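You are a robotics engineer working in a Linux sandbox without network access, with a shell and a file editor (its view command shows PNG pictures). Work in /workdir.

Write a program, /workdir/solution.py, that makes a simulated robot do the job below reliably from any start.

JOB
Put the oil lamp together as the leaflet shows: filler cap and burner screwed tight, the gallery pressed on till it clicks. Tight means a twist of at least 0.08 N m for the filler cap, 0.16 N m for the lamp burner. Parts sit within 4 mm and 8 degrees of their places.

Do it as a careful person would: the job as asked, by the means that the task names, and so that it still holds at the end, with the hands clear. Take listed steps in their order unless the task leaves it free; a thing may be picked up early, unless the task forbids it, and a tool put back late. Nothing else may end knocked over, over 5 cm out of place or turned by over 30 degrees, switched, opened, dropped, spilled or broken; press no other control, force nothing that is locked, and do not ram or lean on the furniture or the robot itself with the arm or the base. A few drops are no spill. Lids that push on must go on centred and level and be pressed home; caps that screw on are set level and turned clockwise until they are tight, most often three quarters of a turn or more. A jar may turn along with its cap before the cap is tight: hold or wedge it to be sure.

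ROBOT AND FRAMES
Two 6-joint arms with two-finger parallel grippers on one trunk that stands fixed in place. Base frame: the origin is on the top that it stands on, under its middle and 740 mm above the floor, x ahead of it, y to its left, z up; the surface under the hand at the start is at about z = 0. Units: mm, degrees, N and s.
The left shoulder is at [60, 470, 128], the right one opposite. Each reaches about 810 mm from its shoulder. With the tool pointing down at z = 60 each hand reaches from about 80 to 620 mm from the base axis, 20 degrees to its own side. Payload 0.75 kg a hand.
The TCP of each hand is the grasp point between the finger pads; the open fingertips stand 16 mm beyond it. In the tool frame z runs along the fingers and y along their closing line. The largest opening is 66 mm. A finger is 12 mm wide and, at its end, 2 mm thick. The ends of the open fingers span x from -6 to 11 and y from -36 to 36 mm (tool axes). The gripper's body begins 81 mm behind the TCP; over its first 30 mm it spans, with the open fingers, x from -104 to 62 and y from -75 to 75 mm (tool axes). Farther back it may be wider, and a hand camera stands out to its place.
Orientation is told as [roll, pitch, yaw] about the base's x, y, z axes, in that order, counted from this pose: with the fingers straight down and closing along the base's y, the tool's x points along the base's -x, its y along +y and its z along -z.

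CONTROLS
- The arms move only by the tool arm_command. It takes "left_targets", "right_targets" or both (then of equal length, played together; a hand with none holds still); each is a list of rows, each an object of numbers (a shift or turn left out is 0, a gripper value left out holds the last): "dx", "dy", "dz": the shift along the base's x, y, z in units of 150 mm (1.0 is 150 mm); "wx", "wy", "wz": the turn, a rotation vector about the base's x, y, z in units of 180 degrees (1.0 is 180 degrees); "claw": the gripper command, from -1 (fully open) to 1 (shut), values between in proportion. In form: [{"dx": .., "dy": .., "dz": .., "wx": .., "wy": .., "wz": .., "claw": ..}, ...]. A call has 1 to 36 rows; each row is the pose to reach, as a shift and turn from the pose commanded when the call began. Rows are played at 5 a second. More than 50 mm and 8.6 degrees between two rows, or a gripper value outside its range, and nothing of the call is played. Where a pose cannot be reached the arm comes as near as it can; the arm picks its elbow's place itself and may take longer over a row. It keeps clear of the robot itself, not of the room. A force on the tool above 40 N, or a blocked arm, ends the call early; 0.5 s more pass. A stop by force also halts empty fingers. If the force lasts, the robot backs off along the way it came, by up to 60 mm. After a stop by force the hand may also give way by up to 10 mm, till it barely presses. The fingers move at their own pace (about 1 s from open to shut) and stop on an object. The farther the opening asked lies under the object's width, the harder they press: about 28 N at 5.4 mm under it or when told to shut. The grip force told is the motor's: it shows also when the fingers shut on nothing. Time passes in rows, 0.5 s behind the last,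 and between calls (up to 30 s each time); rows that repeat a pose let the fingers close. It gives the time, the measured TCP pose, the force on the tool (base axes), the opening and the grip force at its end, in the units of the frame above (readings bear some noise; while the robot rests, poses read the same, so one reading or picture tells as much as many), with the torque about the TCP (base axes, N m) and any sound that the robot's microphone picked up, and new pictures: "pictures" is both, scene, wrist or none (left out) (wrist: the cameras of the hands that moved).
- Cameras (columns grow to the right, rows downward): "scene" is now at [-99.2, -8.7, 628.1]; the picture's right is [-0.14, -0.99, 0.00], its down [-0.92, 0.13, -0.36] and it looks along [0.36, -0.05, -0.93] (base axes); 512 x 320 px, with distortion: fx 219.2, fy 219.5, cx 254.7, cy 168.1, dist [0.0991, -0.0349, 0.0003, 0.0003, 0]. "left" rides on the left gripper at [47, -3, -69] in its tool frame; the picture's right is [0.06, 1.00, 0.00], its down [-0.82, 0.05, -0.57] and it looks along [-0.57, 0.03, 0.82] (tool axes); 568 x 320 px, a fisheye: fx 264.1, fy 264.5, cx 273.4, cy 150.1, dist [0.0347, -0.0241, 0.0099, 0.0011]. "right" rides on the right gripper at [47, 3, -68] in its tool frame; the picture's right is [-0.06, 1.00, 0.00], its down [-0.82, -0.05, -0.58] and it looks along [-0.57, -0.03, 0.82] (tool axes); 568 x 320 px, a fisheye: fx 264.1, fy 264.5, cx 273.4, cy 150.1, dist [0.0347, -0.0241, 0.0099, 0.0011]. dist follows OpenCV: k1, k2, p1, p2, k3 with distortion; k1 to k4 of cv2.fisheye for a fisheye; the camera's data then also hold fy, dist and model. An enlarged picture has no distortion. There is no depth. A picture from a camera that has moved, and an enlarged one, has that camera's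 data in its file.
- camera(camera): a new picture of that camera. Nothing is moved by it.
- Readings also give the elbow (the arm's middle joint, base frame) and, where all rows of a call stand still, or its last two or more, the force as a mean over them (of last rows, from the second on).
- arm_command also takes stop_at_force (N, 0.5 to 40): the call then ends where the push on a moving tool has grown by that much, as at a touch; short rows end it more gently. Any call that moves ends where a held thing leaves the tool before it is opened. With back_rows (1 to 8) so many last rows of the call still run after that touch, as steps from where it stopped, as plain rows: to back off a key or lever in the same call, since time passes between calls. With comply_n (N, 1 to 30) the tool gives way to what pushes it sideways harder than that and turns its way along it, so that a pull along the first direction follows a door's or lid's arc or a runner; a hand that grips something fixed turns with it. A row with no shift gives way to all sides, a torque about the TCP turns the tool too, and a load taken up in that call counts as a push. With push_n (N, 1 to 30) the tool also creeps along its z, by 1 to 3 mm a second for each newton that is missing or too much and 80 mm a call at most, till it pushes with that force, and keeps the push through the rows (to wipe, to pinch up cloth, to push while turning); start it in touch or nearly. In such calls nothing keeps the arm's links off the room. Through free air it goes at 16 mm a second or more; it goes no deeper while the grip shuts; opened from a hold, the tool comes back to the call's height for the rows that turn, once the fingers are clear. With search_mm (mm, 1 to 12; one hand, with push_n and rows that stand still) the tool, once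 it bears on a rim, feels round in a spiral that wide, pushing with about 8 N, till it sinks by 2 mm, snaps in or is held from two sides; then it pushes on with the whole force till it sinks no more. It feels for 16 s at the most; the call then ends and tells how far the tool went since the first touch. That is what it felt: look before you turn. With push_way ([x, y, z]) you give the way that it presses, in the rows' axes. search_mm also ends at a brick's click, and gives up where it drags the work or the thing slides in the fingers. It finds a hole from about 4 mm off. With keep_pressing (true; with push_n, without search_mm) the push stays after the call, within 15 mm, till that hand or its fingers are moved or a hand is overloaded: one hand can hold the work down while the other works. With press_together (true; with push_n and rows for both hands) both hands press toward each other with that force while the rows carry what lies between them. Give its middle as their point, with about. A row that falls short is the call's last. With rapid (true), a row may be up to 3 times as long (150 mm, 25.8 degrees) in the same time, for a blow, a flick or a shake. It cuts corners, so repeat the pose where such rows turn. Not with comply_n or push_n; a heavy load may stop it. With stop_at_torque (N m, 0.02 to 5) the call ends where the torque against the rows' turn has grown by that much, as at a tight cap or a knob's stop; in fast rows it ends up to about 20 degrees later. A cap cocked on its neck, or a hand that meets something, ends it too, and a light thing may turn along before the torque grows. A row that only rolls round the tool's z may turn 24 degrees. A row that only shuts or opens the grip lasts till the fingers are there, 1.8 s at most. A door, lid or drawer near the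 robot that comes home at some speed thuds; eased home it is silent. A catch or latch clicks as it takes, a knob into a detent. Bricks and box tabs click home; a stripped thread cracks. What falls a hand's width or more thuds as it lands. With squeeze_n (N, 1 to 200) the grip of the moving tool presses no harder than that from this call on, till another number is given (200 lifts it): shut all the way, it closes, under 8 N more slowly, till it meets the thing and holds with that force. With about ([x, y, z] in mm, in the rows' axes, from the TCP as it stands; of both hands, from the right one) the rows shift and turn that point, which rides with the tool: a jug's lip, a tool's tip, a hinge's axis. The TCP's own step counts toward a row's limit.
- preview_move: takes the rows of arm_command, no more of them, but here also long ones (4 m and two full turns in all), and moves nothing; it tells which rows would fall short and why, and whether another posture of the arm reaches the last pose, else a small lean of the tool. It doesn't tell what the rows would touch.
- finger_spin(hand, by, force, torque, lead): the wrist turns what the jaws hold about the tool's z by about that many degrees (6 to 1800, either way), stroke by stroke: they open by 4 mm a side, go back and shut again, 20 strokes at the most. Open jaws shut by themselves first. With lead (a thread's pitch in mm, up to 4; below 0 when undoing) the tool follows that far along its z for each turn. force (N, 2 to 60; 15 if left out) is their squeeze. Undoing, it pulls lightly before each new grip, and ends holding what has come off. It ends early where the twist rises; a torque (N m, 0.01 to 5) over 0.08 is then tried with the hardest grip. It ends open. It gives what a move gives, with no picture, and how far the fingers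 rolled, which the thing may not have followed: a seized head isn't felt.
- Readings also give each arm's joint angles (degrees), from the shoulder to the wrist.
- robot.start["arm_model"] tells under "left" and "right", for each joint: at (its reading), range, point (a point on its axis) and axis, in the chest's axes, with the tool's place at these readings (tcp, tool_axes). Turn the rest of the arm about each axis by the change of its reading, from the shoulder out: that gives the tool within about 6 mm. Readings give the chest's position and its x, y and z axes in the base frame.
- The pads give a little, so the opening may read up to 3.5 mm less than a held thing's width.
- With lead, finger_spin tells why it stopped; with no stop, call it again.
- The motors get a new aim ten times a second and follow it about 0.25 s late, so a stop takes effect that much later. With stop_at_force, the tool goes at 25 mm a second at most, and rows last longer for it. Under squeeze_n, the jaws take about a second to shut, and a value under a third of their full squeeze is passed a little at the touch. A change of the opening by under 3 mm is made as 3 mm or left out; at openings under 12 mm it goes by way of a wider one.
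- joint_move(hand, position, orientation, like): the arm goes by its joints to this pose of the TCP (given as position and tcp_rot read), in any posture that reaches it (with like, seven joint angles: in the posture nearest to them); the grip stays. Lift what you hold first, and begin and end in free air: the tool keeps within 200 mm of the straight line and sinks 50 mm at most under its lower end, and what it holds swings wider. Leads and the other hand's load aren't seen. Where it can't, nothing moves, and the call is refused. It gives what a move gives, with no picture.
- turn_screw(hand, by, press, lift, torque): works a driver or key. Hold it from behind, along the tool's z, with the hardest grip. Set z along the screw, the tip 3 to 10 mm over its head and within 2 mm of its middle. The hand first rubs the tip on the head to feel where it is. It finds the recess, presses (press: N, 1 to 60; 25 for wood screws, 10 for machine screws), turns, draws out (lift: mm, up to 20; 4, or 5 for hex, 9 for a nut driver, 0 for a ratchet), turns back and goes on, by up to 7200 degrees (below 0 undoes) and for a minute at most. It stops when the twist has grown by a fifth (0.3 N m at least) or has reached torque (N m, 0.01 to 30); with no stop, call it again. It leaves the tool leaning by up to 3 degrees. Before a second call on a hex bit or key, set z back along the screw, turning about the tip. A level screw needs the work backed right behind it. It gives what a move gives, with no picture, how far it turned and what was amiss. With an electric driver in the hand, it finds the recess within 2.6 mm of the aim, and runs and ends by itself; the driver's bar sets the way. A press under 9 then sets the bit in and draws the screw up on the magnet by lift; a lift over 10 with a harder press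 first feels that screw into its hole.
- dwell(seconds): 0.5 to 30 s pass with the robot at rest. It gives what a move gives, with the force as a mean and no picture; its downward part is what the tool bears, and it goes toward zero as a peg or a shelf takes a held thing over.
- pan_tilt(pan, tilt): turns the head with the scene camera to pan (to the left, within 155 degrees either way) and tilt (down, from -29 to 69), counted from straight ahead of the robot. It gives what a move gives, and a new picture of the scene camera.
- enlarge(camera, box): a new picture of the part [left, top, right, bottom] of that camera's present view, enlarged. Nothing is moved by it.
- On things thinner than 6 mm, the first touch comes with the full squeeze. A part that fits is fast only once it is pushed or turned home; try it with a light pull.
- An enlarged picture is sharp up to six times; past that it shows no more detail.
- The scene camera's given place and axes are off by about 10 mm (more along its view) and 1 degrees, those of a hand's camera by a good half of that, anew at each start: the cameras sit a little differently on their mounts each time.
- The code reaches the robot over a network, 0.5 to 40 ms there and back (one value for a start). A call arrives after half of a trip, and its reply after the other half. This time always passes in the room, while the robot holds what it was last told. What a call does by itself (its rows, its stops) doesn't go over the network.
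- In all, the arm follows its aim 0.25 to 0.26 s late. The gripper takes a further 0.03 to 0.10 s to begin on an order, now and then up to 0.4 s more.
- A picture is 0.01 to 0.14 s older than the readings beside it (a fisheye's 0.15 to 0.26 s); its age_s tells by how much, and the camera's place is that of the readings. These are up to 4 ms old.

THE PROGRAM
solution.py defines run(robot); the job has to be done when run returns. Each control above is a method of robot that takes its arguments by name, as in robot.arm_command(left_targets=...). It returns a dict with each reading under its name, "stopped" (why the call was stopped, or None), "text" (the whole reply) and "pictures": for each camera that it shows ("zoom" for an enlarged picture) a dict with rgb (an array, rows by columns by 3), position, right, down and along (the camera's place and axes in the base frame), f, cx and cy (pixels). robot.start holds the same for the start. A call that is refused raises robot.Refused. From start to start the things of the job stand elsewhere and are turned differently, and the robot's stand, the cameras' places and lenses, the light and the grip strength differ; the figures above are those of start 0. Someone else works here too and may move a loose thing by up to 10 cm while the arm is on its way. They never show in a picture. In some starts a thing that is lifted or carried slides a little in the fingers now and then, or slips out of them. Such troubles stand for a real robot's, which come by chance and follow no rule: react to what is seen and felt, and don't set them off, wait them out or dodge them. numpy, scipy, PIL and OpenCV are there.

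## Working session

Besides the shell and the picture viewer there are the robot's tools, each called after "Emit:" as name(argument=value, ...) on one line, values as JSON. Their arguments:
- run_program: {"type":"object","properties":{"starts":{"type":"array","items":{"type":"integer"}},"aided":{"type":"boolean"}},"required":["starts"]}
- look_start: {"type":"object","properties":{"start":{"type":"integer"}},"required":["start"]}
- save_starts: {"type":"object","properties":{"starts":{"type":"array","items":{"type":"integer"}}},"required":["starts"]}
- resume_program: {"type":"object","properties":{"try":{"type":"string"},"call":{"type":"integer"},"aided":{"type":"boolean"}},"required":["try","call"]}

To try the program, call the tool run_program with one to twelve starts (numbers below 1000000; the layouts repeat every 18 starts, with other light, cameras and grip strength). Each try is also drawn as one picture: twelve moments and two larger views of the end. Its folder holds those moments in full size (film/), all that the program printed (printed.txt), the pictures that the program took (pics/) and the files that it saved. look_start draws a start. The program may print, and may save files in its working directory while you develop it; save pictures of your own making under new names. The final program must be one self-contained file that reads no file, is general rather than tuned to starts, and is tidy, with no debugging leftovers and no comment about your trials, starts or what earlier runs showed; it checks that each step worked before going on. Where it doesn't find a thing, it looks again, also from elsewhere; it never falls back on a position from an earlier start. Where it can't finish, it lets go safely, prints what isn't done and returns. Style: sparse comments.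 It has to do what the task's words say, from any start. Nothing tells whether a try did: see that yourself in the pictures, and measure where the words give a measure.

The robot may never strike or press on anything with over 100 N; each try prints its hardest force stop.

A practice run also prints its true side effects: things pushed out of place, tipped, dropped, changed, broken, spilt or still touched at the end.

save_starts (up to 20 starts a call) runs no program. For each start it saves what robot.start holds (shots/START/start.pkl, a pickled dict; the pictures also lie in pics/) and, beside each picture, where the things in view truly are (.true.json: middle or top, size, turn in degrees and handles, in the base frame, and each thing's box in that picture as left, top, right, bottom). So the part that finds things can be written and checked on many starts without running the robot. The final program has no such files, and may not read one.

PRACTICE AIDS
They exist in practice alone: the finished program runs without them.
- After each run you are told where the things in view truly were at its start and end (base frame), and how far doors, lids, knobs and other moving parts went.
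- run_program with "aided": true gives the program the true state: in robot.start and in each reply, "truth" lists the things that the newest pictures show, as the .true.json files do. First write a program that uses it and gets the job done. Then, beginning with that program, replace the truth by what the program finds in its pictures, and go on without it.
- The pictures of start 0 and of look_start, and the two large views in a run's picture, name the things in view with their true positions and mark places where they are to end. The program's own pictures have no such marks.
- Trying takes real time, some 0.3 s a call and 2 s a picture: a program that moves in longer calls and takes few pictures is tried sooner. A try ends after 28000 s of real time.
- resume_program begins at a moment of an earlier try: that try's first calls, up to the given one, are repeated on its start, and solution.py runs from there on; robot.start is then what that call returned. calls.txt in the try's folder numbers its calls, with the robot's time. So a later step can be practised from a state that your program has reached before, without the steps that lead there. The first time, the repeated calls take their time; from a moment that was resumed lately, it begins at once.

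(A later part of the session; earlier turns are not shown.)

Emit:
run_program(starts=[4000,4001,4002,4003,4004,4005,4006,4007,4008,4009,4010,4011])

```text
start 4000: the program ran to its end; ended at 1052 s after 814 calls; force stops 0; side effects: none; picture: runs/057_start4000/film.png
truly, at the start (base frame, mm): iron lamp stand middle [315.0, -9.0, 13.0], turned -2.0 degrees; brass lamp font middle [190.0, 286.0, 30.0], turned -93.0 degrees; shade ring middle [390.0, 345.0, 6.0], turned -162.0 degrees; round wick middle [518.0, -97.0, 13.0], turned -116.0 degrees; flame spreader middle [437.0, 70.0, 16.0], turned 85.0 degrees; glass chimney middle [185.0, -99.0, 75.0], turned 0.0 degrees; green lamp shade middle [445.0, -316.0, 44.0], turned 104.0 degrees; filler cap middle [464.0, -74.0, 8.0], turned 97.0 degrees; lamp burner middle [292.0, -366.0, 14.0], turned -66.0 degrees; chimney gallery middle [62.0, -187.0, 14.0], turned 177.0 degrees; drilled block middle [433.0, 130.0, 10.0], turned -90.0 degrees; oil lamp leaflet middle [611.0, 270.0, 133.0], turned -90.0 degrees
truly, at the end (base frame, mm): iron lamp stand middle [316.0, -7.0, 13.0], turned -3.0 degrees; brass lamp font middle [317.0, -6.0, 40.0], turned -150.0 degrees; shade ring middle [318.0, -6.0, 92.0], turned 149.0 degrees; round wick middle [317.0, -6.0, 119.0], turned -75.0 degrees; flame spreader middle [317.0, -7.0, 128.0], turned 83.0 degrees; glass chimney middle [317.0, -6.0, 184.0], turned 12.0 degrees; green lamp shade middle [317.0, -7.0, 133.0], turned 164.0 degrees; filler cap middle [274.0, -31.0, 62.0], turned 110.0 degrees; lamp burner middle [323.0, -10.0, 96.0], turned 54.0 degrees
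The font is on.
The cap bore a twist of 0.22 N m.
The cap bore a twist of 0.15 N m.
The cap is on.
The burner bore a twist of 0.27 N m.
The burner bore a twist of 0.28 N m.
The burner is on.
The ring is on.
The wick is on.
The spreader is on.
The gallery is on.
The chimney is on.
The shade is on.
The lamp is put together.

start 4001: the program ran to its end; ended at 1028 s after 796 calls; force stops 0; side effects: none; picture: runs/057_start4001/film.png
truly, at the start (base frame, mm): iron lamp stand middle [316.0, -46.0, 13.0], turned -89.0 degrees; brass lamp font middle [209.0, 153.0, 30.0], turned -19.0 degrees; shade ring middle [406.0, 272.0, 6.0], turned -10.0 degrees; round wick middle [441.0, -75.0, 13.0], turned -97.0 degrees; flame spreader middle [421.0, 104.0, 16.0], turned 43.0 degrees; glass chimney middle [218.0, -294.0, 75.0], turned 44.0 degrees; green lamp shade middle [490.0, -294.0, 44.0], turned 20.0 degrees; filler cap middle [463.0, 26.0, 8.0], turned 37.0 degrees; lamp burner middle [140.0, -124.0, 14.0], turned -91.0 degrees; chimney gallery middle [566.0, -143.0, 14.0], turned -123.0 degrees; drilled block middle [483.0, 80.0, 10.0], turned -90.0 degrees; oil lamp leaflet middle [641.0, 299.0, 133.0], turned -89.0 degrees
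truly, at the end (base frame, mm): iron lamp stand middle [318.0, -42.0, 13.0], turned -89.0 degrees; brass lamp font middle [317.0, -41.0, 40.0], turned -82.0 degrees; shade ring middle [317.0, -41.0, 92.0], turned -37.0 degrees; round wick middle [317.0, -40.0, 119.0], turned -90.0 degrees; flame spreader middle [317.0, -41.0, 128.0], turned 34.0 degrees; glass chimney middle [317.0, -41.0, 184.0], turned 96.0 degrees; green lamp shade middle [317.0, -40.0, 133.0], turned 89.0 degrees; filler cap middle [324.0, -90.0, 62.0], turned -46.0 degrees; lamp burner middle [317.0, -48.0, 96.0], turned 0.0 degrees
The font is on.
The cap bore a twist of 0.19 N m.
The cap bore a twist of 0.19 N m.
The cap is on.
The burner bore a twist of 0.25 N m.
The burner bore a twist of 0.23 N m.
The burner is on.
The ring is on.
The wick is on.
The spreader is on.
Trying again: stopped in row 8 (right hand): the held thing left the tool; the commanded pose is now the measured one.
The gallery is on.
The chimney is on.
The shade is on.
The lamp is put together.

start 4002: the program ran to its end; ended at 1052 s after 799 calls; force stops 0; side effects: none; picture: runs/057_start4002/film.png
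truly, at the start (base frame, mm): iron lamp stand middle [363.0, 50.0, 13.0], turned -90.0 degrees; brass lamp font middle [140.0, 133.0, 30.0], turned -160.0 degrees; shade ring middle [466.0, 326.0, 6.0], turned -101.0 degrees; round wick middle [490.0, 31.0, 13.0], turned 174.0 degrees; flame spreader middle [568.0, 39.0, 16.0], turned 11.0 degrees; glass chimney middle [268.0, -129.0, 75.0], turned -107.0 degrees; green lamp shade middle [482.0, -237.0, 44.0], turned -154.0 degrees; filler cap middle [404.0, -92.0, 8.0], turned 34.0 degrees; lamp burner middle [206.0, -40.0, 14.0], turned 17.0 degrees; chimney gallery middle [315.0, -284.0, 14.0], turned 172.0 degrees; drilled block middle [483.0, 180.0, 10.0], turned -90.0 degrees; oil lamp leaflet middle [652.0, 328.0, 133.0], turned -90.0 degrees
truly, at the end (base frame, mm): iron lamp stand middle [364.0, 49.0, 13.0], turned -90.0 degrees; brass lamp font middle [364.0, 49.0, 40.0], turned 124.0 degrees; shade ring middle [364.0, 48.0, 92.0], turned -141.0 degrees; glass chimney middle [364.0, 48.0, 184.0], turned -71.0 degrees; green lamp shade middle [365.0, 49.0, 133.0], turned -145.0 degrees; filler cap middle [335.0, 90.0, 62.0], turned 83.0 degrees; lamp burner middle [357.0, 49.0, 96.0], turned -94.0 degrees
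The font is on.
The cap bore a twist of 0.14 N m.
The cap bore a twist of 0.15 N m.
The cap is on.
Trying again: things have been moved.
The burner bore a twist of 0.29 N m.
The burner bore a twist of 0.24 N m.
The burner is on.
The ring is on.
The wick is on.
The spreader is on.
The gallery is on.
The chimney is on.
The shade is on.
The lamp is put together.

start 4003: the program ran to its end; ended at 1053 s after 813 calls; force stops 0; side effects: none; picture: runs/057_start4003/film.png
truly, at the start (base frame, mm): iron lamp stand middle [368.0, 53.0, 13.0], turned -91.0 degrees; brass lamp font middle [156.0, 111.0, 30.0], turned 78.0 degrees; shade ring middle [394.0, 367.0, 6.0], turned 173.0 degrees; round wick middle [251.0, -141.0, 13.0], turned 10.0 degrees; flame spreader middle [308.0, 174.0, 16.0], turned -96.0 degrees; glass chimney middle [486.0, -80.0, 75.0], turned 97.0 degrees; green lamp shade middle [412.0, -274.0, 44.0], turned -15.0 degrees; filler cap middle [316.0, -79.0, 8.0], turned 13.0 degrees; lamp burner middle [176.0, -105.0, 14.0], turned -83.0 degrees; chimney gallery middle [528.0, 22.0, 14.0], turned 38.0 degrees; drilled block middle [483.0, 180.0, 10.0], turned -90.0 degrees; oil lamp leaflet middle [662.0, 320.0, 133.0], turned -90.0 degrees
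truly, at the end (base frame, mm): iron lamp stand middle [368.0, 52.0, 13.0], turned -91.0 degrees; brass lamp font middle [368.0, 51.0, 40.0], turned 81.0 degrees; shade ring middle [368.0, 50.0, 92.0], turned 100.0 degrees; round wick middle [369.0, 50.0, 119.0], turned 12.0 degrees; flame spreader middle [368.0, 50.0, 128.0], turned -66.0 degrees; glass chimney middle [368.0, 51.0, 184.0], turned 100.0 degrees; green lamp shade middle [368.0, 50.0, 133.0], turned 50.0 degrees; filler cap middle [377.0, 100.0, 62.0], turned 2.0 degrees; lamp burner middle [363.0, 46.0, 96.0], turned -49.0 degrees
The font is on.
The cap bore a twist of 0.15 N m.
The cap bore a twist of 0.13 N m.
The cap is on.
The burner bore a twist of 0.27 N m.
The burner bore a twist of 0.23 N m.
The burner is on.
The ring is on.
The wick is on.
The spreader is on.
The gallery is on.
The chimney is on.
The shade is on.
The lamp is put together.

start 4004: the program ran to its end; ended at 987 s after 763 calls; force stops 0; side effects: none; picture: runs/057_start4004/film.png
truly, at the start (base frame, mm): iron lamp stand middle [282.0, 84.0, 13.0], turned -104.0 degrees; brass lamp font middle [229.0, 334.0, 30.0], turned -58.0 degrees; shade ring middle [413.0, 348.0, 6.0], turned -94.0 degrees; round wick middle [274.0, -322.0, 13.0], turned -137.0 degrees; flame spreader middle [300.0, -112.0, 16.0], turned -65.0 degrees; glass chimney middle [422.0, -28.0, 75.0], turned 95.0 degrees; green lamp shade middle [514.0, -144.0, 44.0], turned 80.0 degrees; filler cap middle [446.0, 33.0, 8.0], turned -125.0 degrees; lamp burner middle [392.0, -114.0, 14.0], turned 56.0 degrees; chimney gallery middle [169.0, -150.0, 14.0], turned -39.0 degrees; drilled block middle [433.0, 180.0,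 10.0], turned -90.0 degrees; oil lamp leaflet middle [599.0, 248.0, 133.0], turned -89.0 degrees
truly, at the end (base frame, mm): iron lamp stand middle [282.0, 83.0, 13.0], turned -103.0 degrees; brass lamp font middle [283.0, 83.0, 40.0], turned -165.0 degrees; shade ring middle [283.0, 83.0, 92.0], turned -170.0 degrees; flame spreader middle [284.0, 83.0, 128.0], turned -89.0 degrees; glass chimney middle [283.0, 83.0, 184.0], turned 72.0 degrees; green lamp shade middle [283.0, 83.0, 133.0], turned 135.0 degrees; filler cap middle [235.0, 69.0, 62.0], turned 146.0 degrees; lamp burner middle [278.0, 87.0, 96.0], turned -127.0 degrees; chimney gallery middle [283.0, 83.0, 110.0], turned 13.0 degrees; drilled block middle [433.0, 180.0, 10.0], turned -90.0 degrees
The font is on.
The cap bore a twist of 0.15 N m.
The cap bore a twist of 0.18 N m.
The cap is on.
The burner bore a twist of 0.27 N m.
The burner bore a twist of 0.34 N m.
The burner is on.
The ring is on.
The wick is on.
The spreader is on.
The gallery is on.
The chimney is on.
The shade is on.
The lamp is put together.

start 4005: the program ran to its end; ended at 1196 s after 950 calls; force stops 0; side effects: none; picture: runs/057_start4005/film.png
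truly, at the start (base frame, mm): iron lamp stand middle [456.0, 51.0, 13.0], turned -98.0 degrees; brass lamp font middle [299.0, 259.0, 30.0], turned -83.0 degrees; shade ring middle [466.0, 321.0, 6.0], turned -11.0 degrees; round wick middle [225.0, -222.0, 13.0], turned -151.0 degrees; flame spreader middle [312.0, 113.0, 16.0], turned 122.0 degrees; glass chimney middle [422.0, -143.0, 75.0], turned 9.0 degrees; green lamp shade middle [452.0, -273.0, 44.0], turned 106.0 degrees; filler cap middle [215.0, 70.0, 8.0], turned 150.0 degrees; lamp burner middle [338.0, -82.0, 14.0], turned 50.0 degrees; chimney gallery middle [290.0, 10.0, 14.0], turned 142.0 degrees; drilled block middle [483.0, 180.0, 10.0], turned -90.0 degrees; oil lamp leaflet middle [662.0, 320.0, 133.0], turned -90.0 degrees
truly, at the end (base frame, mm): iron lamp stand middle [425.0, 71.0, 13.0], turned -96.0 degrees; brass lamp font middle [426.0, 72.0, 40.0], turned 116.0 degrees; shade ring middle [426.0, 71.0, 92.0], turned -28.0 degrees; flame spreader middle [425.0, 71.0, 128.0], turned 94.0 degrees; glass chimney middle [426.0, 72.0, 184.0], turned -5.0 degrees; green lamp shade middle [426.0, 71.0, 133.0], turned -177.0 degrees; filler cap middle [403.0, 116.0, 62.0], turned 158.0 degrees; lamp burner middle [420.0, 76.0, 96.0], turned -132.0 degrees; chimney gallery middle [426.0, 72.0, 110.0], turned 144.0 degrees
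The font is on.
The cap bore a twist of 0.13 N m.
The cap bore a twist of 0.24 N m.
The cap is on.
The burner bore a twist of 0.30 N m.
The burner bore a twist of 0.32 N m.
The burner is on.
Trying again: the ring is not where it was.
The ring is on.
Trying again: the wick caught on the way down.
The wick is on.
The spreader is on.
The gallery is on.
The chimney is on.
The shade is on.
The lamp is put together.

start 4006: the program ran to its end; ended at 1068 s after 861 calls; force stops 0; side effects: none; picture: runs/057_start4006/film.png
truly, at the start (base frame, mm): iron lamp stand middle [313.0, 0.0, 13.0], turned -90.0 degrees; brass lamp font middle [102.0, 207.0, 30.0], turned 179.0 degrees; shade ring middle [270.0, 253.0, 6.0], turned 12.0 degrees; round wick middle [172.0, 66.0, 13.0], turned 39.0 degrees; flame spreader middle [430.0, -63.0, 16.0], turned 136.0 degrees; glass chimney middle [512.0, -79.0, 75.0], turned 130.0 degrees; green lamp shade middle [358.0, -221.0, 44.0], turned 89.0 degrees; filler cap middle [188.0, -2.0, 8.0], turned 23.0 degrees; lamp burner middle [131.0, -242.0, 14.0], turned -101.0 degrees; chimney gallery middle [139.0, -81.0, 14.0], turned 13.0 degrees; drilled block middle [433.0, 130.0, 10.0], turned -90.0 degrees; oil lamp leaflet middle [583.0, 286.0, 133.0], turned -88.0 degrees
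truly, at the end (base frame, mm): iron lamp stand middle [314.0, 2.0, 13.0], turned -91.0 degrees; brass lamp font middle [315.0, 2.0, 40.0], turned 111.0 degrees; shade ring middle [315.0, 1.0, 92.0], turned -62.0 degrees; round wick middle [316.0, 2.0, 119.0], turned 20.0 degrees; flame spreader middle [316.0, 3.0, 128.0], turned 150.0 degrees; glass chimney middle [315.0, 2.0, 184.0], turned 159.0 degrees; green lamp shade middle [316.0, 2.0, 133.0], turned 87.0 degrees; filler cap middle [297.0, 49.0, 62.0], turned 30.0 degrees; chimney gallery middle [315.0, 2.0, 110.0], turned 42.0 degrees; oil lamp leaflet middle [583.0, 286.0, 133.0], turned -88.0 degrees
The font is on.
The cap bore a twist of 0.26 N m.
The cap bore a twist of 0.25 N m.
The cap is on.
The burner bore a twist of 0.27 N m.
The burner bore a twist of 0.26 N m.
The burner is on.
The ring is on.
The wick is on.
The spreader is on.
The gallery is on.
The chimney is on.
The shade is on.
The lamp is put together.

start 4007: the program ran to its end; ended at 1011 s after 796 calls; force stops 0; side effects: none; picture: runs/057_start4007/film.png
truly, at the start (base frame, mm): iron lamp stand middle [374.0, -63.0, 13.0], turned -89.0 degrees; brass lamp font middle [301.0, 133.0, 30.0], turned -86.0 degrees; shade ring middle [460.0, 227.0, 6.0], turned -81.0 degrees; round wick middle [462.0, -214.0, 13.0], turned 17.0 degrees; flame spreader middle [188.0, -85.0, 16.0], turned -172.0 degrees; glass chimney middle [579.0, -85.0, 75.0], turned 8.0 degrees; green lamp shade middle [402.0, -330.0, 44.0], turned 62.0 degrees; filler cap middle [233.0, 22.0, 8.0], turned -135.0 degrees; lamp burner middle [73.0, -149.0, 14.0], turned -72.0 degrees; chimney gallery middle [233.0, -227.0, 14.0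], turned 165.0 degrees; drilled block middle [483.0, 80.0, 10.0], turned -90.0 degrees; oil lamp leaflet middle [656.0, 194.0, 133.0], turned -93.0 degrees
truly, at the end (base frame, mm): iron lamp stand middle [379.0, -57.0, 13.0], turned -90.0 degrees; brass lamp font middle [380.0, -57.0, 40.0], turned -141.0 degrees; shade ring middle [379.0, -56.0, 92.0], turned -130.0 degrees; round wick middle [380.0, -56.0, 119.0], turned 51.0 degrees; flame spreader middle [379.0, -56.0, 128.0], turned -170.0 degrees; glass chimney middle [380.0, -57.0, 184.0], turned 13.0 degrees; green lamp shade middle [380.0, -57.0, 133.0], turned 112.0 degrees; filler cap middle [341.0, -88.0, 62.0], turned 144.0 degrees; chimney gallery middle [379.0, -57.0, 110.0], turned -145.0 degrees
The font is on.
The cap bore a twist of 0.27 N m.
The cap bore a twist of 0.23 N m.
The cap is on.
The burner bore a twist of 0.25 N m.
The burner bore a twist of 0.28 N m.
The burner is on.
The ring is on.
The wick is on.
The spreader is on.
The gallery is on.
The chimney is on.
The shade is on.
The lamp is put together.

start 4008: the program ran to its end; ended at 1042 s after 809 calls; force stops 0; side effects: none; picture: runs/057_start4008/film.png
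truly, at the start (base frame, mm): iron lamp stand middle [339.0, -66.0, 13.0], turned -87.0 degrees; brass lamp font middle [252.0, 219.0, 30.0], turned 79.0 degrees; shade ring middle [428.0, 209.0, 6.0], turned -83.0 degrees; round wick middle [170.0, -211.0, 13.0], turned -173.0 degrees; flame spreader middle [127.0, 2.0, 16.0], turned -82.0 degrees; glass chimney middle [388.0, -389.0, 75.0], turned -26.0 degrees; green lamp shade middle [603.0, -218.0, 44.0], turned 160.0 degrees; filler cap middle [349.0, -281.0, 8.0], turned -102.0 degrees; lamp burner middle [508.0, -53.0, 14.0], turned 73.0 degrees; chimney gallery middle [211.0, -295.0, 14.0], turned 140.0 degrees; drilled block middle [483.0, 80.0, 10.0], turned -90.0 degrees; oil lamp leaflet middle [659.0, 172.0, 133.0], turned -91.0 degrees
truly, at the end (base frame, mm): iron lamp stand middle [340.0, -66.0, 13.0], turned -87.0 degrees; brass lamp font middle [340.0, -65.0, 40.0], turned -168.0 degrees; shade ring middle [341.0, -65.0, 92.0], turned -102.0 degrees; round wick middle [341.0, -65.0, 119.0], turned 163.0 degrees; flame spreader middle [340.0, -65.0, 128.0], turned -136.0 degrees; glass chimney middle [341.0, -65.0, 184.0], turned 41.0 degrees; green lamp shade middle [341.0, -64.0, 133.0], turned -167.0 degrees; filler cap middle [292.0, -75.0, 62.0], turned -76.0 degrees; chimney gallery middle [340.0, -65.0, 110.0], turned 164.0 degrees
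The font is on.
The cap bore a twist of 0.16 N m.
The cap bore a twist of 0.18 N m.
The cap is on.
The burner bore a twist of 0.31 N m.
The burner bore a twist of 0.27 N m.
The burner is on.
The ring is on.
The wick is on.
The spreader is on.
The gallery is on.
The chimney is on.
The shade is on.
The lamp is put together.

start 4009: the program ran to its end; ended at 1139 s after 899 calls; force stops 0; side effects: none; picture: runs/057_start4009/film.png
truly, at the start (base frame, mm): iron lamp stand middle [363.0, 50.0, 13.0], turned -90.0 degrees; brass lamp font middle [150.0, 267.0, 30.0], turned -130.0 degrees; shade ring middle [365.0, 310.0, 6.0], turned -102.0 degrees; round wick middle [261.0, -88.0, 13.0], turned -75.0 degrees; flame spreader middle [496.0, 84.0, 16.0], turned -161.0 degrees; glass chimney middle [433.0, -99.0, 75.0], turned -22.0 degrees; green lamp shade middle [190.0, -243.0, 44.0], turned 121.0 degrees; filler cap middle [328.0, 201.0, 8.0], turned 93.0 degrees; lamp burner middle [582.0, -30.0, 14.0], turned 38.0 degrees; chimney gallery middle [406.0, -260.0, 14.0], turned -47.0 degrees; drilled block middle [483.0, 180.0, 10.0], turned -90.0 degrees; oil lamp leaflet middle [662.0, 320.0, 133.0], turned -90.0 degrees
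truly, at the end (base frame, mm): iron lamp stand middle [363.0, 49.0, 13.0], turned -90.0 degrees; brass lamp font middle [363.0, 49.0, 40.0], turned 134.0 degrees; shade ring middle [363.0, 48.0, 92.0], turned -125.0 degrees; round wick middle [363.0, 49.0, 119.0], turned -76.0 degrees; flame spreader middle [364.0, 48.0, 128.0], turned -163.0 degrees; glass chimney middle [363.0, 49.0, 184.0], turned -23.0 degrees; green lamp shade middle [363.0, 49.0, 133.0], turned 88.0 degrees; filler cap middle [329.0, 85.0, 62.0], turned 45.0 degrees; chimney gallery middle [363.0, 49.0, 110.0], turned 9.0 degrees
The font is on.
The cap bore a twist of 0.19 N m.
The cap bore a twist of 0.21 N m.
The cap is on.
The burner bore a twist of 0.25 N m.
The burner bore a twist of 0.24 N m.
The burner is on.
Trying again: stopped in row 8 (left hand): the held thing left the tool; the commanded pose is now the measured one.
Trying again: stopped in row 6 (left hand): the held thing left the tool; the commanded pose is now the measured one.
The ring is on.
The wick is on.
The spreader is on.
The gallery is on.
The chimney is on.
The shade is on.
The lamp is put together.

start 4010: the program ran to its end; ended at 992 s after 772 calls; force stops 0; side effects: none; picture: runs/057_start4010/film.png
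truly, at the start (base frame, mm): iron lamp stand middle [326.0, 1.0, 13.0], turned -87.0 degrees; brass lamp font middle [206.0, 294.0, 30.0], turned -104.0 degrees; shade ring middle [409.0, 306.0, 6.0], turned -95.0 degrees; round wick middle [221.0, -114.0, 13.0], turned 26.0 degrees; flame spreader middle [589.0, -72.0, 16.0], turned 17.0 degrees; glass chimney middle [476.0, -33.0, 75.0], turned -139.0 degrees; green lamp shade middle [375.0, -239.0, 44.0], turned -44.0 degrees; filler cap middle [164.0, 66.0, 8.0], turned 124.0 degrees; lamp burner middle [123.0, -142.0, 14.0], turned -73.0 degrees; chimney gallery middle [103.0, -238.0, 14.0], turned 153.0 degrees; drilled block middle [433.0, 130.0, 10.0], turned -90.0 degrees; oil lamp leaflet middle [610.0, 263.0, 133.0], turned -88.0 degrees
truly, at the end (base frame, mm): iron lamp stand middle [326.0, 1.0, 13.0], turned -87.0 degrees; brass lamp font middle [326.0, 1.0, 40.0], turned 110.0 degrees; shade ring middle [326.0, 2.0, 92.0], turned -149.0 degrees; round wick middle [325.0, 1.0, 119.0], turned 60.0 degrees; glass chimney middle [326.0, 2.0, 184.0], turned -122.0 degrees; green lamp shade middle [326.0, 3.0, 133.0], turned 3.0 degrees; filler cap middle [309.0, 48.0, 62.0], turned 145.0 degrees; lamp burner middle [320.0, 3.0, 96.0], turned -110.0 degrees
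The font is on.
The cap bore a twist of 0.21 N m.
The cap bore a twist of 0.31 N m.
The cap is on.
The burner bore a twist of 0.26 N m.
The burner bore a twist of 0.26 N m.
The burner is on.
The ring is on.
The wick is on.
The spreader is on.
The gallery is on.
The chimney is on.
The shade is on.
The lamp is put together.

start 4011: the program ran to its end; ended at 991 s after 747 calls; force stops 0; side effects: none; picture: runs/057_start4011/film.png
truly, at the start (base frame, mm): iron lamp stand middle [175.0, 4.0, 13.0], turned -79.0 degrees; brass lamp font middle [145.0, 247.0, 30.0], turned -91.0 degrees; shade ring middle [308.0, 262.0, 6.0], turned -91.0 degrees; round wick middle [342.0, 54.0, 13.0], turned 119.0 degrees; flame spreader middle [245.0, -170.0, 16.0], turned -65.0 degrees; glass chimney middle [453.0, 28.0, 75.0], turned -69.0 degrees; green lamp shade middle [344.0, -288.0, 44.0], turned 65.0 degrees; filler cap middle [-22.0, -92.0, 8.0], turned 74.0 degrees; lamp burner middle [143.0, -246.0, 14.0], turned -142.0 degrees; chimney gallery middle [409.0, -106.0, 14.0], turned 102.0 degrees; drilled block middle [333.0, 130.0, 10.0], turned -90.0 degrees; oil lamp leaflet middle [501.0, 321.0, 133.0], turned -91.0 degrees
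truly, at the end (base frame, mm): iron lamp stand middle [175.0, 5.0, 13.0], turned -79.0 degrees; brass lamp font middle [176.0, 6.0, 40.0], turned -164.0 degrees; shade ring middle [177.0, 5.0, 92.0], turned -70.0 degrees; round wick middle [176.0, 5.0, 119.0], turned 91.0 degrees; flame spreader middle [176.0, 6.0, 128.0], turned -18.0 degrees; glass chimney middle [176.0, 5.0, 184.0], turned -112.0 degrees; green lamp shade middle [177.0, 6.0, 133.0], turned 71.0 degrees; filler cap middle [128.0, -8.0, 62.0], turned 31.0 degrees; chimney gallery middle [176.0, 6.0, 110.0], turned 150.0 degrees; oil lamp leaflet middle [501.0, 321.0, 133.0], turned -91.0 degrees; drilled block middle [333.0, 130.0, 10.0], turned -90.0 degrees
The font is on.
The cap bore a twist of 0.17 N m.
The cap bore a twist of 0.20 N m.
The cap is on.
The burner bore a twist of 0.29 N m.
The burner bore a twist of 0.26 N m.
The burner is on.
The ring is on.
The wick is on.
The spreader is on.
The gallery is on.
The chimney is on.
The shade is on.
The lamp is put together.
```

```bash
cd /workdir; cat dev/m3.py; ls runs/057_start4002/pics | tail -30 | tr '\n' ' '; echo; ls runs/057_start4009/pics | grep -v json | tr '\n' ' ' | cut -c1-100; python3 dev/m3.py 1500 057_4002 560 800
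```

```text
import sys,cv2,numpy as np,glob,json
# m3.py width run lo hi [hand-only]
w=int(sys.argv[1]); d=glob.glob(f'/workdir/runs/{sys.argv[2].replace("_","_start")}')[0]; ims=[]
for f in sorted(glob.glob(d+'/pics/*_zoom.png'),key=lambda f:int(f.split('/')[-1].split('_')[0])):
    k=int(f.split('/')[-1].split('_')[0]); im=cv2.imread(f)
    if int(sys.argv[3])<=k<=int(sys.argv[4]) and (len(sys.argv)<6 or im.shape[0]==im.shape[1]):
        s=w/max(im.shape[:2]); im=cv2.resize(im,None,fx=s,fy=s,interpolation=cv2.INTER_AREA); cv2.putText(im,str(k),(2,14),0,.5,(0,255,255)); ims.append(im)
n=1500//w; S=np.zeros((-(-len(ims)//n)*w,n*w,3),np.uint8)
for i,im in enumerate(ims): S[i//n*w:i//n*w+im.shape[0],i%n*w:i%n*w+im.shape[1]]=im
cv2.imwrite('/workdir/pics/a.png',S); print(len(ims))
799_zoom.json 799_zoom.png 800_zoom.json 800_zoom.png 803_zoom.json 803_zoom.png 804_zoom.json 804_zoom.png 808_zoom.json 808_zoom.png 809_zoom.json 809_zoom.png 811_zoom.json 811_zoom.png 824_zoom.json 824_zoom.png 827_zoom.json 827_zoom.png 828_zoom.json 828_zoom.png 831_zoom.json 831_zoom.png 832_zoom.json 832_zoom.png 847_zoom.json 847_zoom.png 848_zoom.json 848_zoom.png 851_zoom.json 851_zoom.png 
000_left.png 000_right.png 000_scene.png 004_scene.png 005_zoom.png 006_zoom.png 007_zoom.png 008_zo
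40
```

View /workdir/pics/a.png

```bash
cd /workdir && python3 dev/m3.py 150 057_4002 560 860 h
```

```text
45
```

View /workdir/pics/a.png

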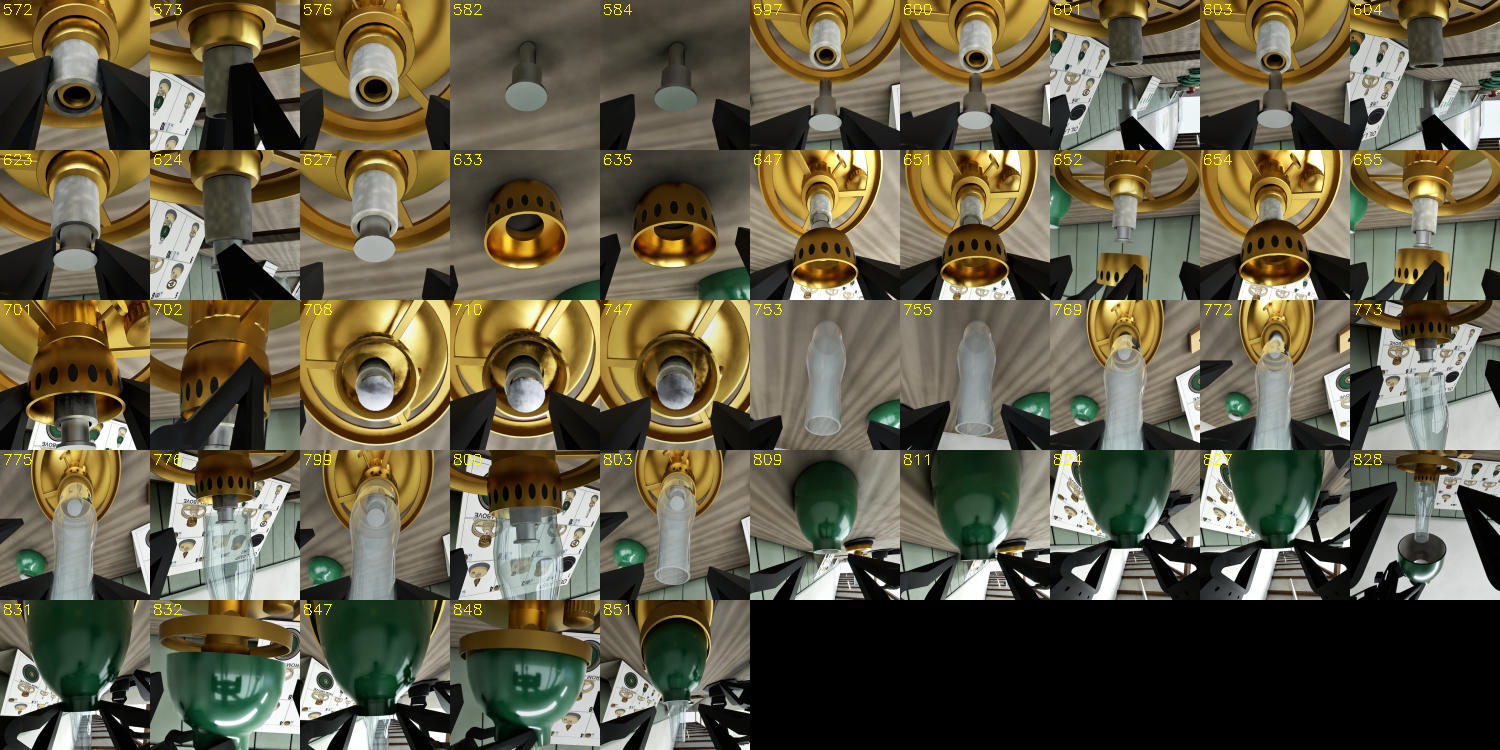

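```bash
cd /workdir && python3 dev/m3.py 187 057_4009 480 660 h; grep -c . runs/057_start4009/calls.txt; grep -l "left the tool" runs/0{46,49,50,51,52,53,55,57}_*/printed.txt | while read f; do echo $f $(grep -B1 -A1 "left the tool" $f | cut -c1-60 | tr '\n' '|'); done
```

```text
28
899
runs/046_start130/printed.txt Trying again: stopped in row 16 (left hand): the held thing |Trying again: no clear way for the left arm.|
runs/046_start135/printed.txt The chimney is on.|Trying again: stopped in row 5 (right hand): the held thing |The shade is on.|
runs/046_start139/printed.txt The burner is on.|Trying again: stopped in row 8 (left hand): the held thing l|The ring is on.|
runs/049_start145/printed.txt c0.17 c0.20 ~[262] stopped in row 8 (right hand): the held t|b0.27 b0.27 ~[666] the gallery is not where it was.|
runs/049_start150/printed.txt c0.17 c0.19 b0.24 ~[460] the fingers missed the burner.|b0.23 b0.30 ~[536] stopped in row 7 (left hand): the held th|The lamp is put together.|
runs/049_start152/printed.txt c0.16 c0.31 ~[278] stopped in row 8 (right hand): the held t|b0.25 b0.25 The lamp is put together.|
runs/049_start153/printed.txt c0.15 c0.16 ~[336] stopped in row 8 (left hand): the held th|~[375] stopped in row 7 (left hand): the held thing left the|b0.24 b0.29 The lamp is put together.|
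runs/051_start187/printed.txt ~[122] the cap is not where it was.|c0.23 c0.19 b0.30 b0.23 ~[471] stopped in row 5 (left hand):|~[848] stopped in row 8 (right hand): the held thing left th|The lamp is put together.|
runs/051_start198/printed.txt c0.25 c0.20 b0.29 b0.25 ~[428] stopped in row 8 (left hand):|The lamp is put together.|
runs/051_start200/printed.txt c0.24 c0.16 ~[276] stopped in row 5 (right hand): the held t|b0.31 b0.30 The lamp is put together.|
runs/052_start1011/printed.txt The burner is on.|Trying again: stopped in row 8 (left hand): the held thing l|The ring is on.|
runs/052_start1018/printed.txt The burner is on.|Trying again: stopped in row 6 (left hand): the held thing l|The ring is on.|
runs/053_start2014/printed.txt ~[54] stopped in row 7 (left hand): the held thing left the |c0.29 c0.16 b0.25 b0.31 The lamp is put together.|
runs/053_start2031/printed.txt ~[126] no clear way for the left arm.|c0.38 c0.22 ~[267] stopped in row 11 (right hand): the held |b0.28 b0.24 ~[551] things have been moved.|
runs/053_start2033/printed.txt c0.21 c0.15 ~[276] stopped in row 8 (left hand): the held th|~[297] things have been moved.|
runs/055_start3016/printed.txt The burner is on.|Trying again: stopped in row 8 (left hand): the held thing l|The ring is on.|
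runs/057_start4001/printed.txt The spreader is on.|Trying again: stopped in row 8 (right hand): the held thing |The gallery is on.|
runs/057_start4009/printed.txt The burner is on.|Trying again: stopped in row 8 (left hand): the held thing l|Trying again: stopped in row 6 (left hand): the held thing l|The ring is on.|
```

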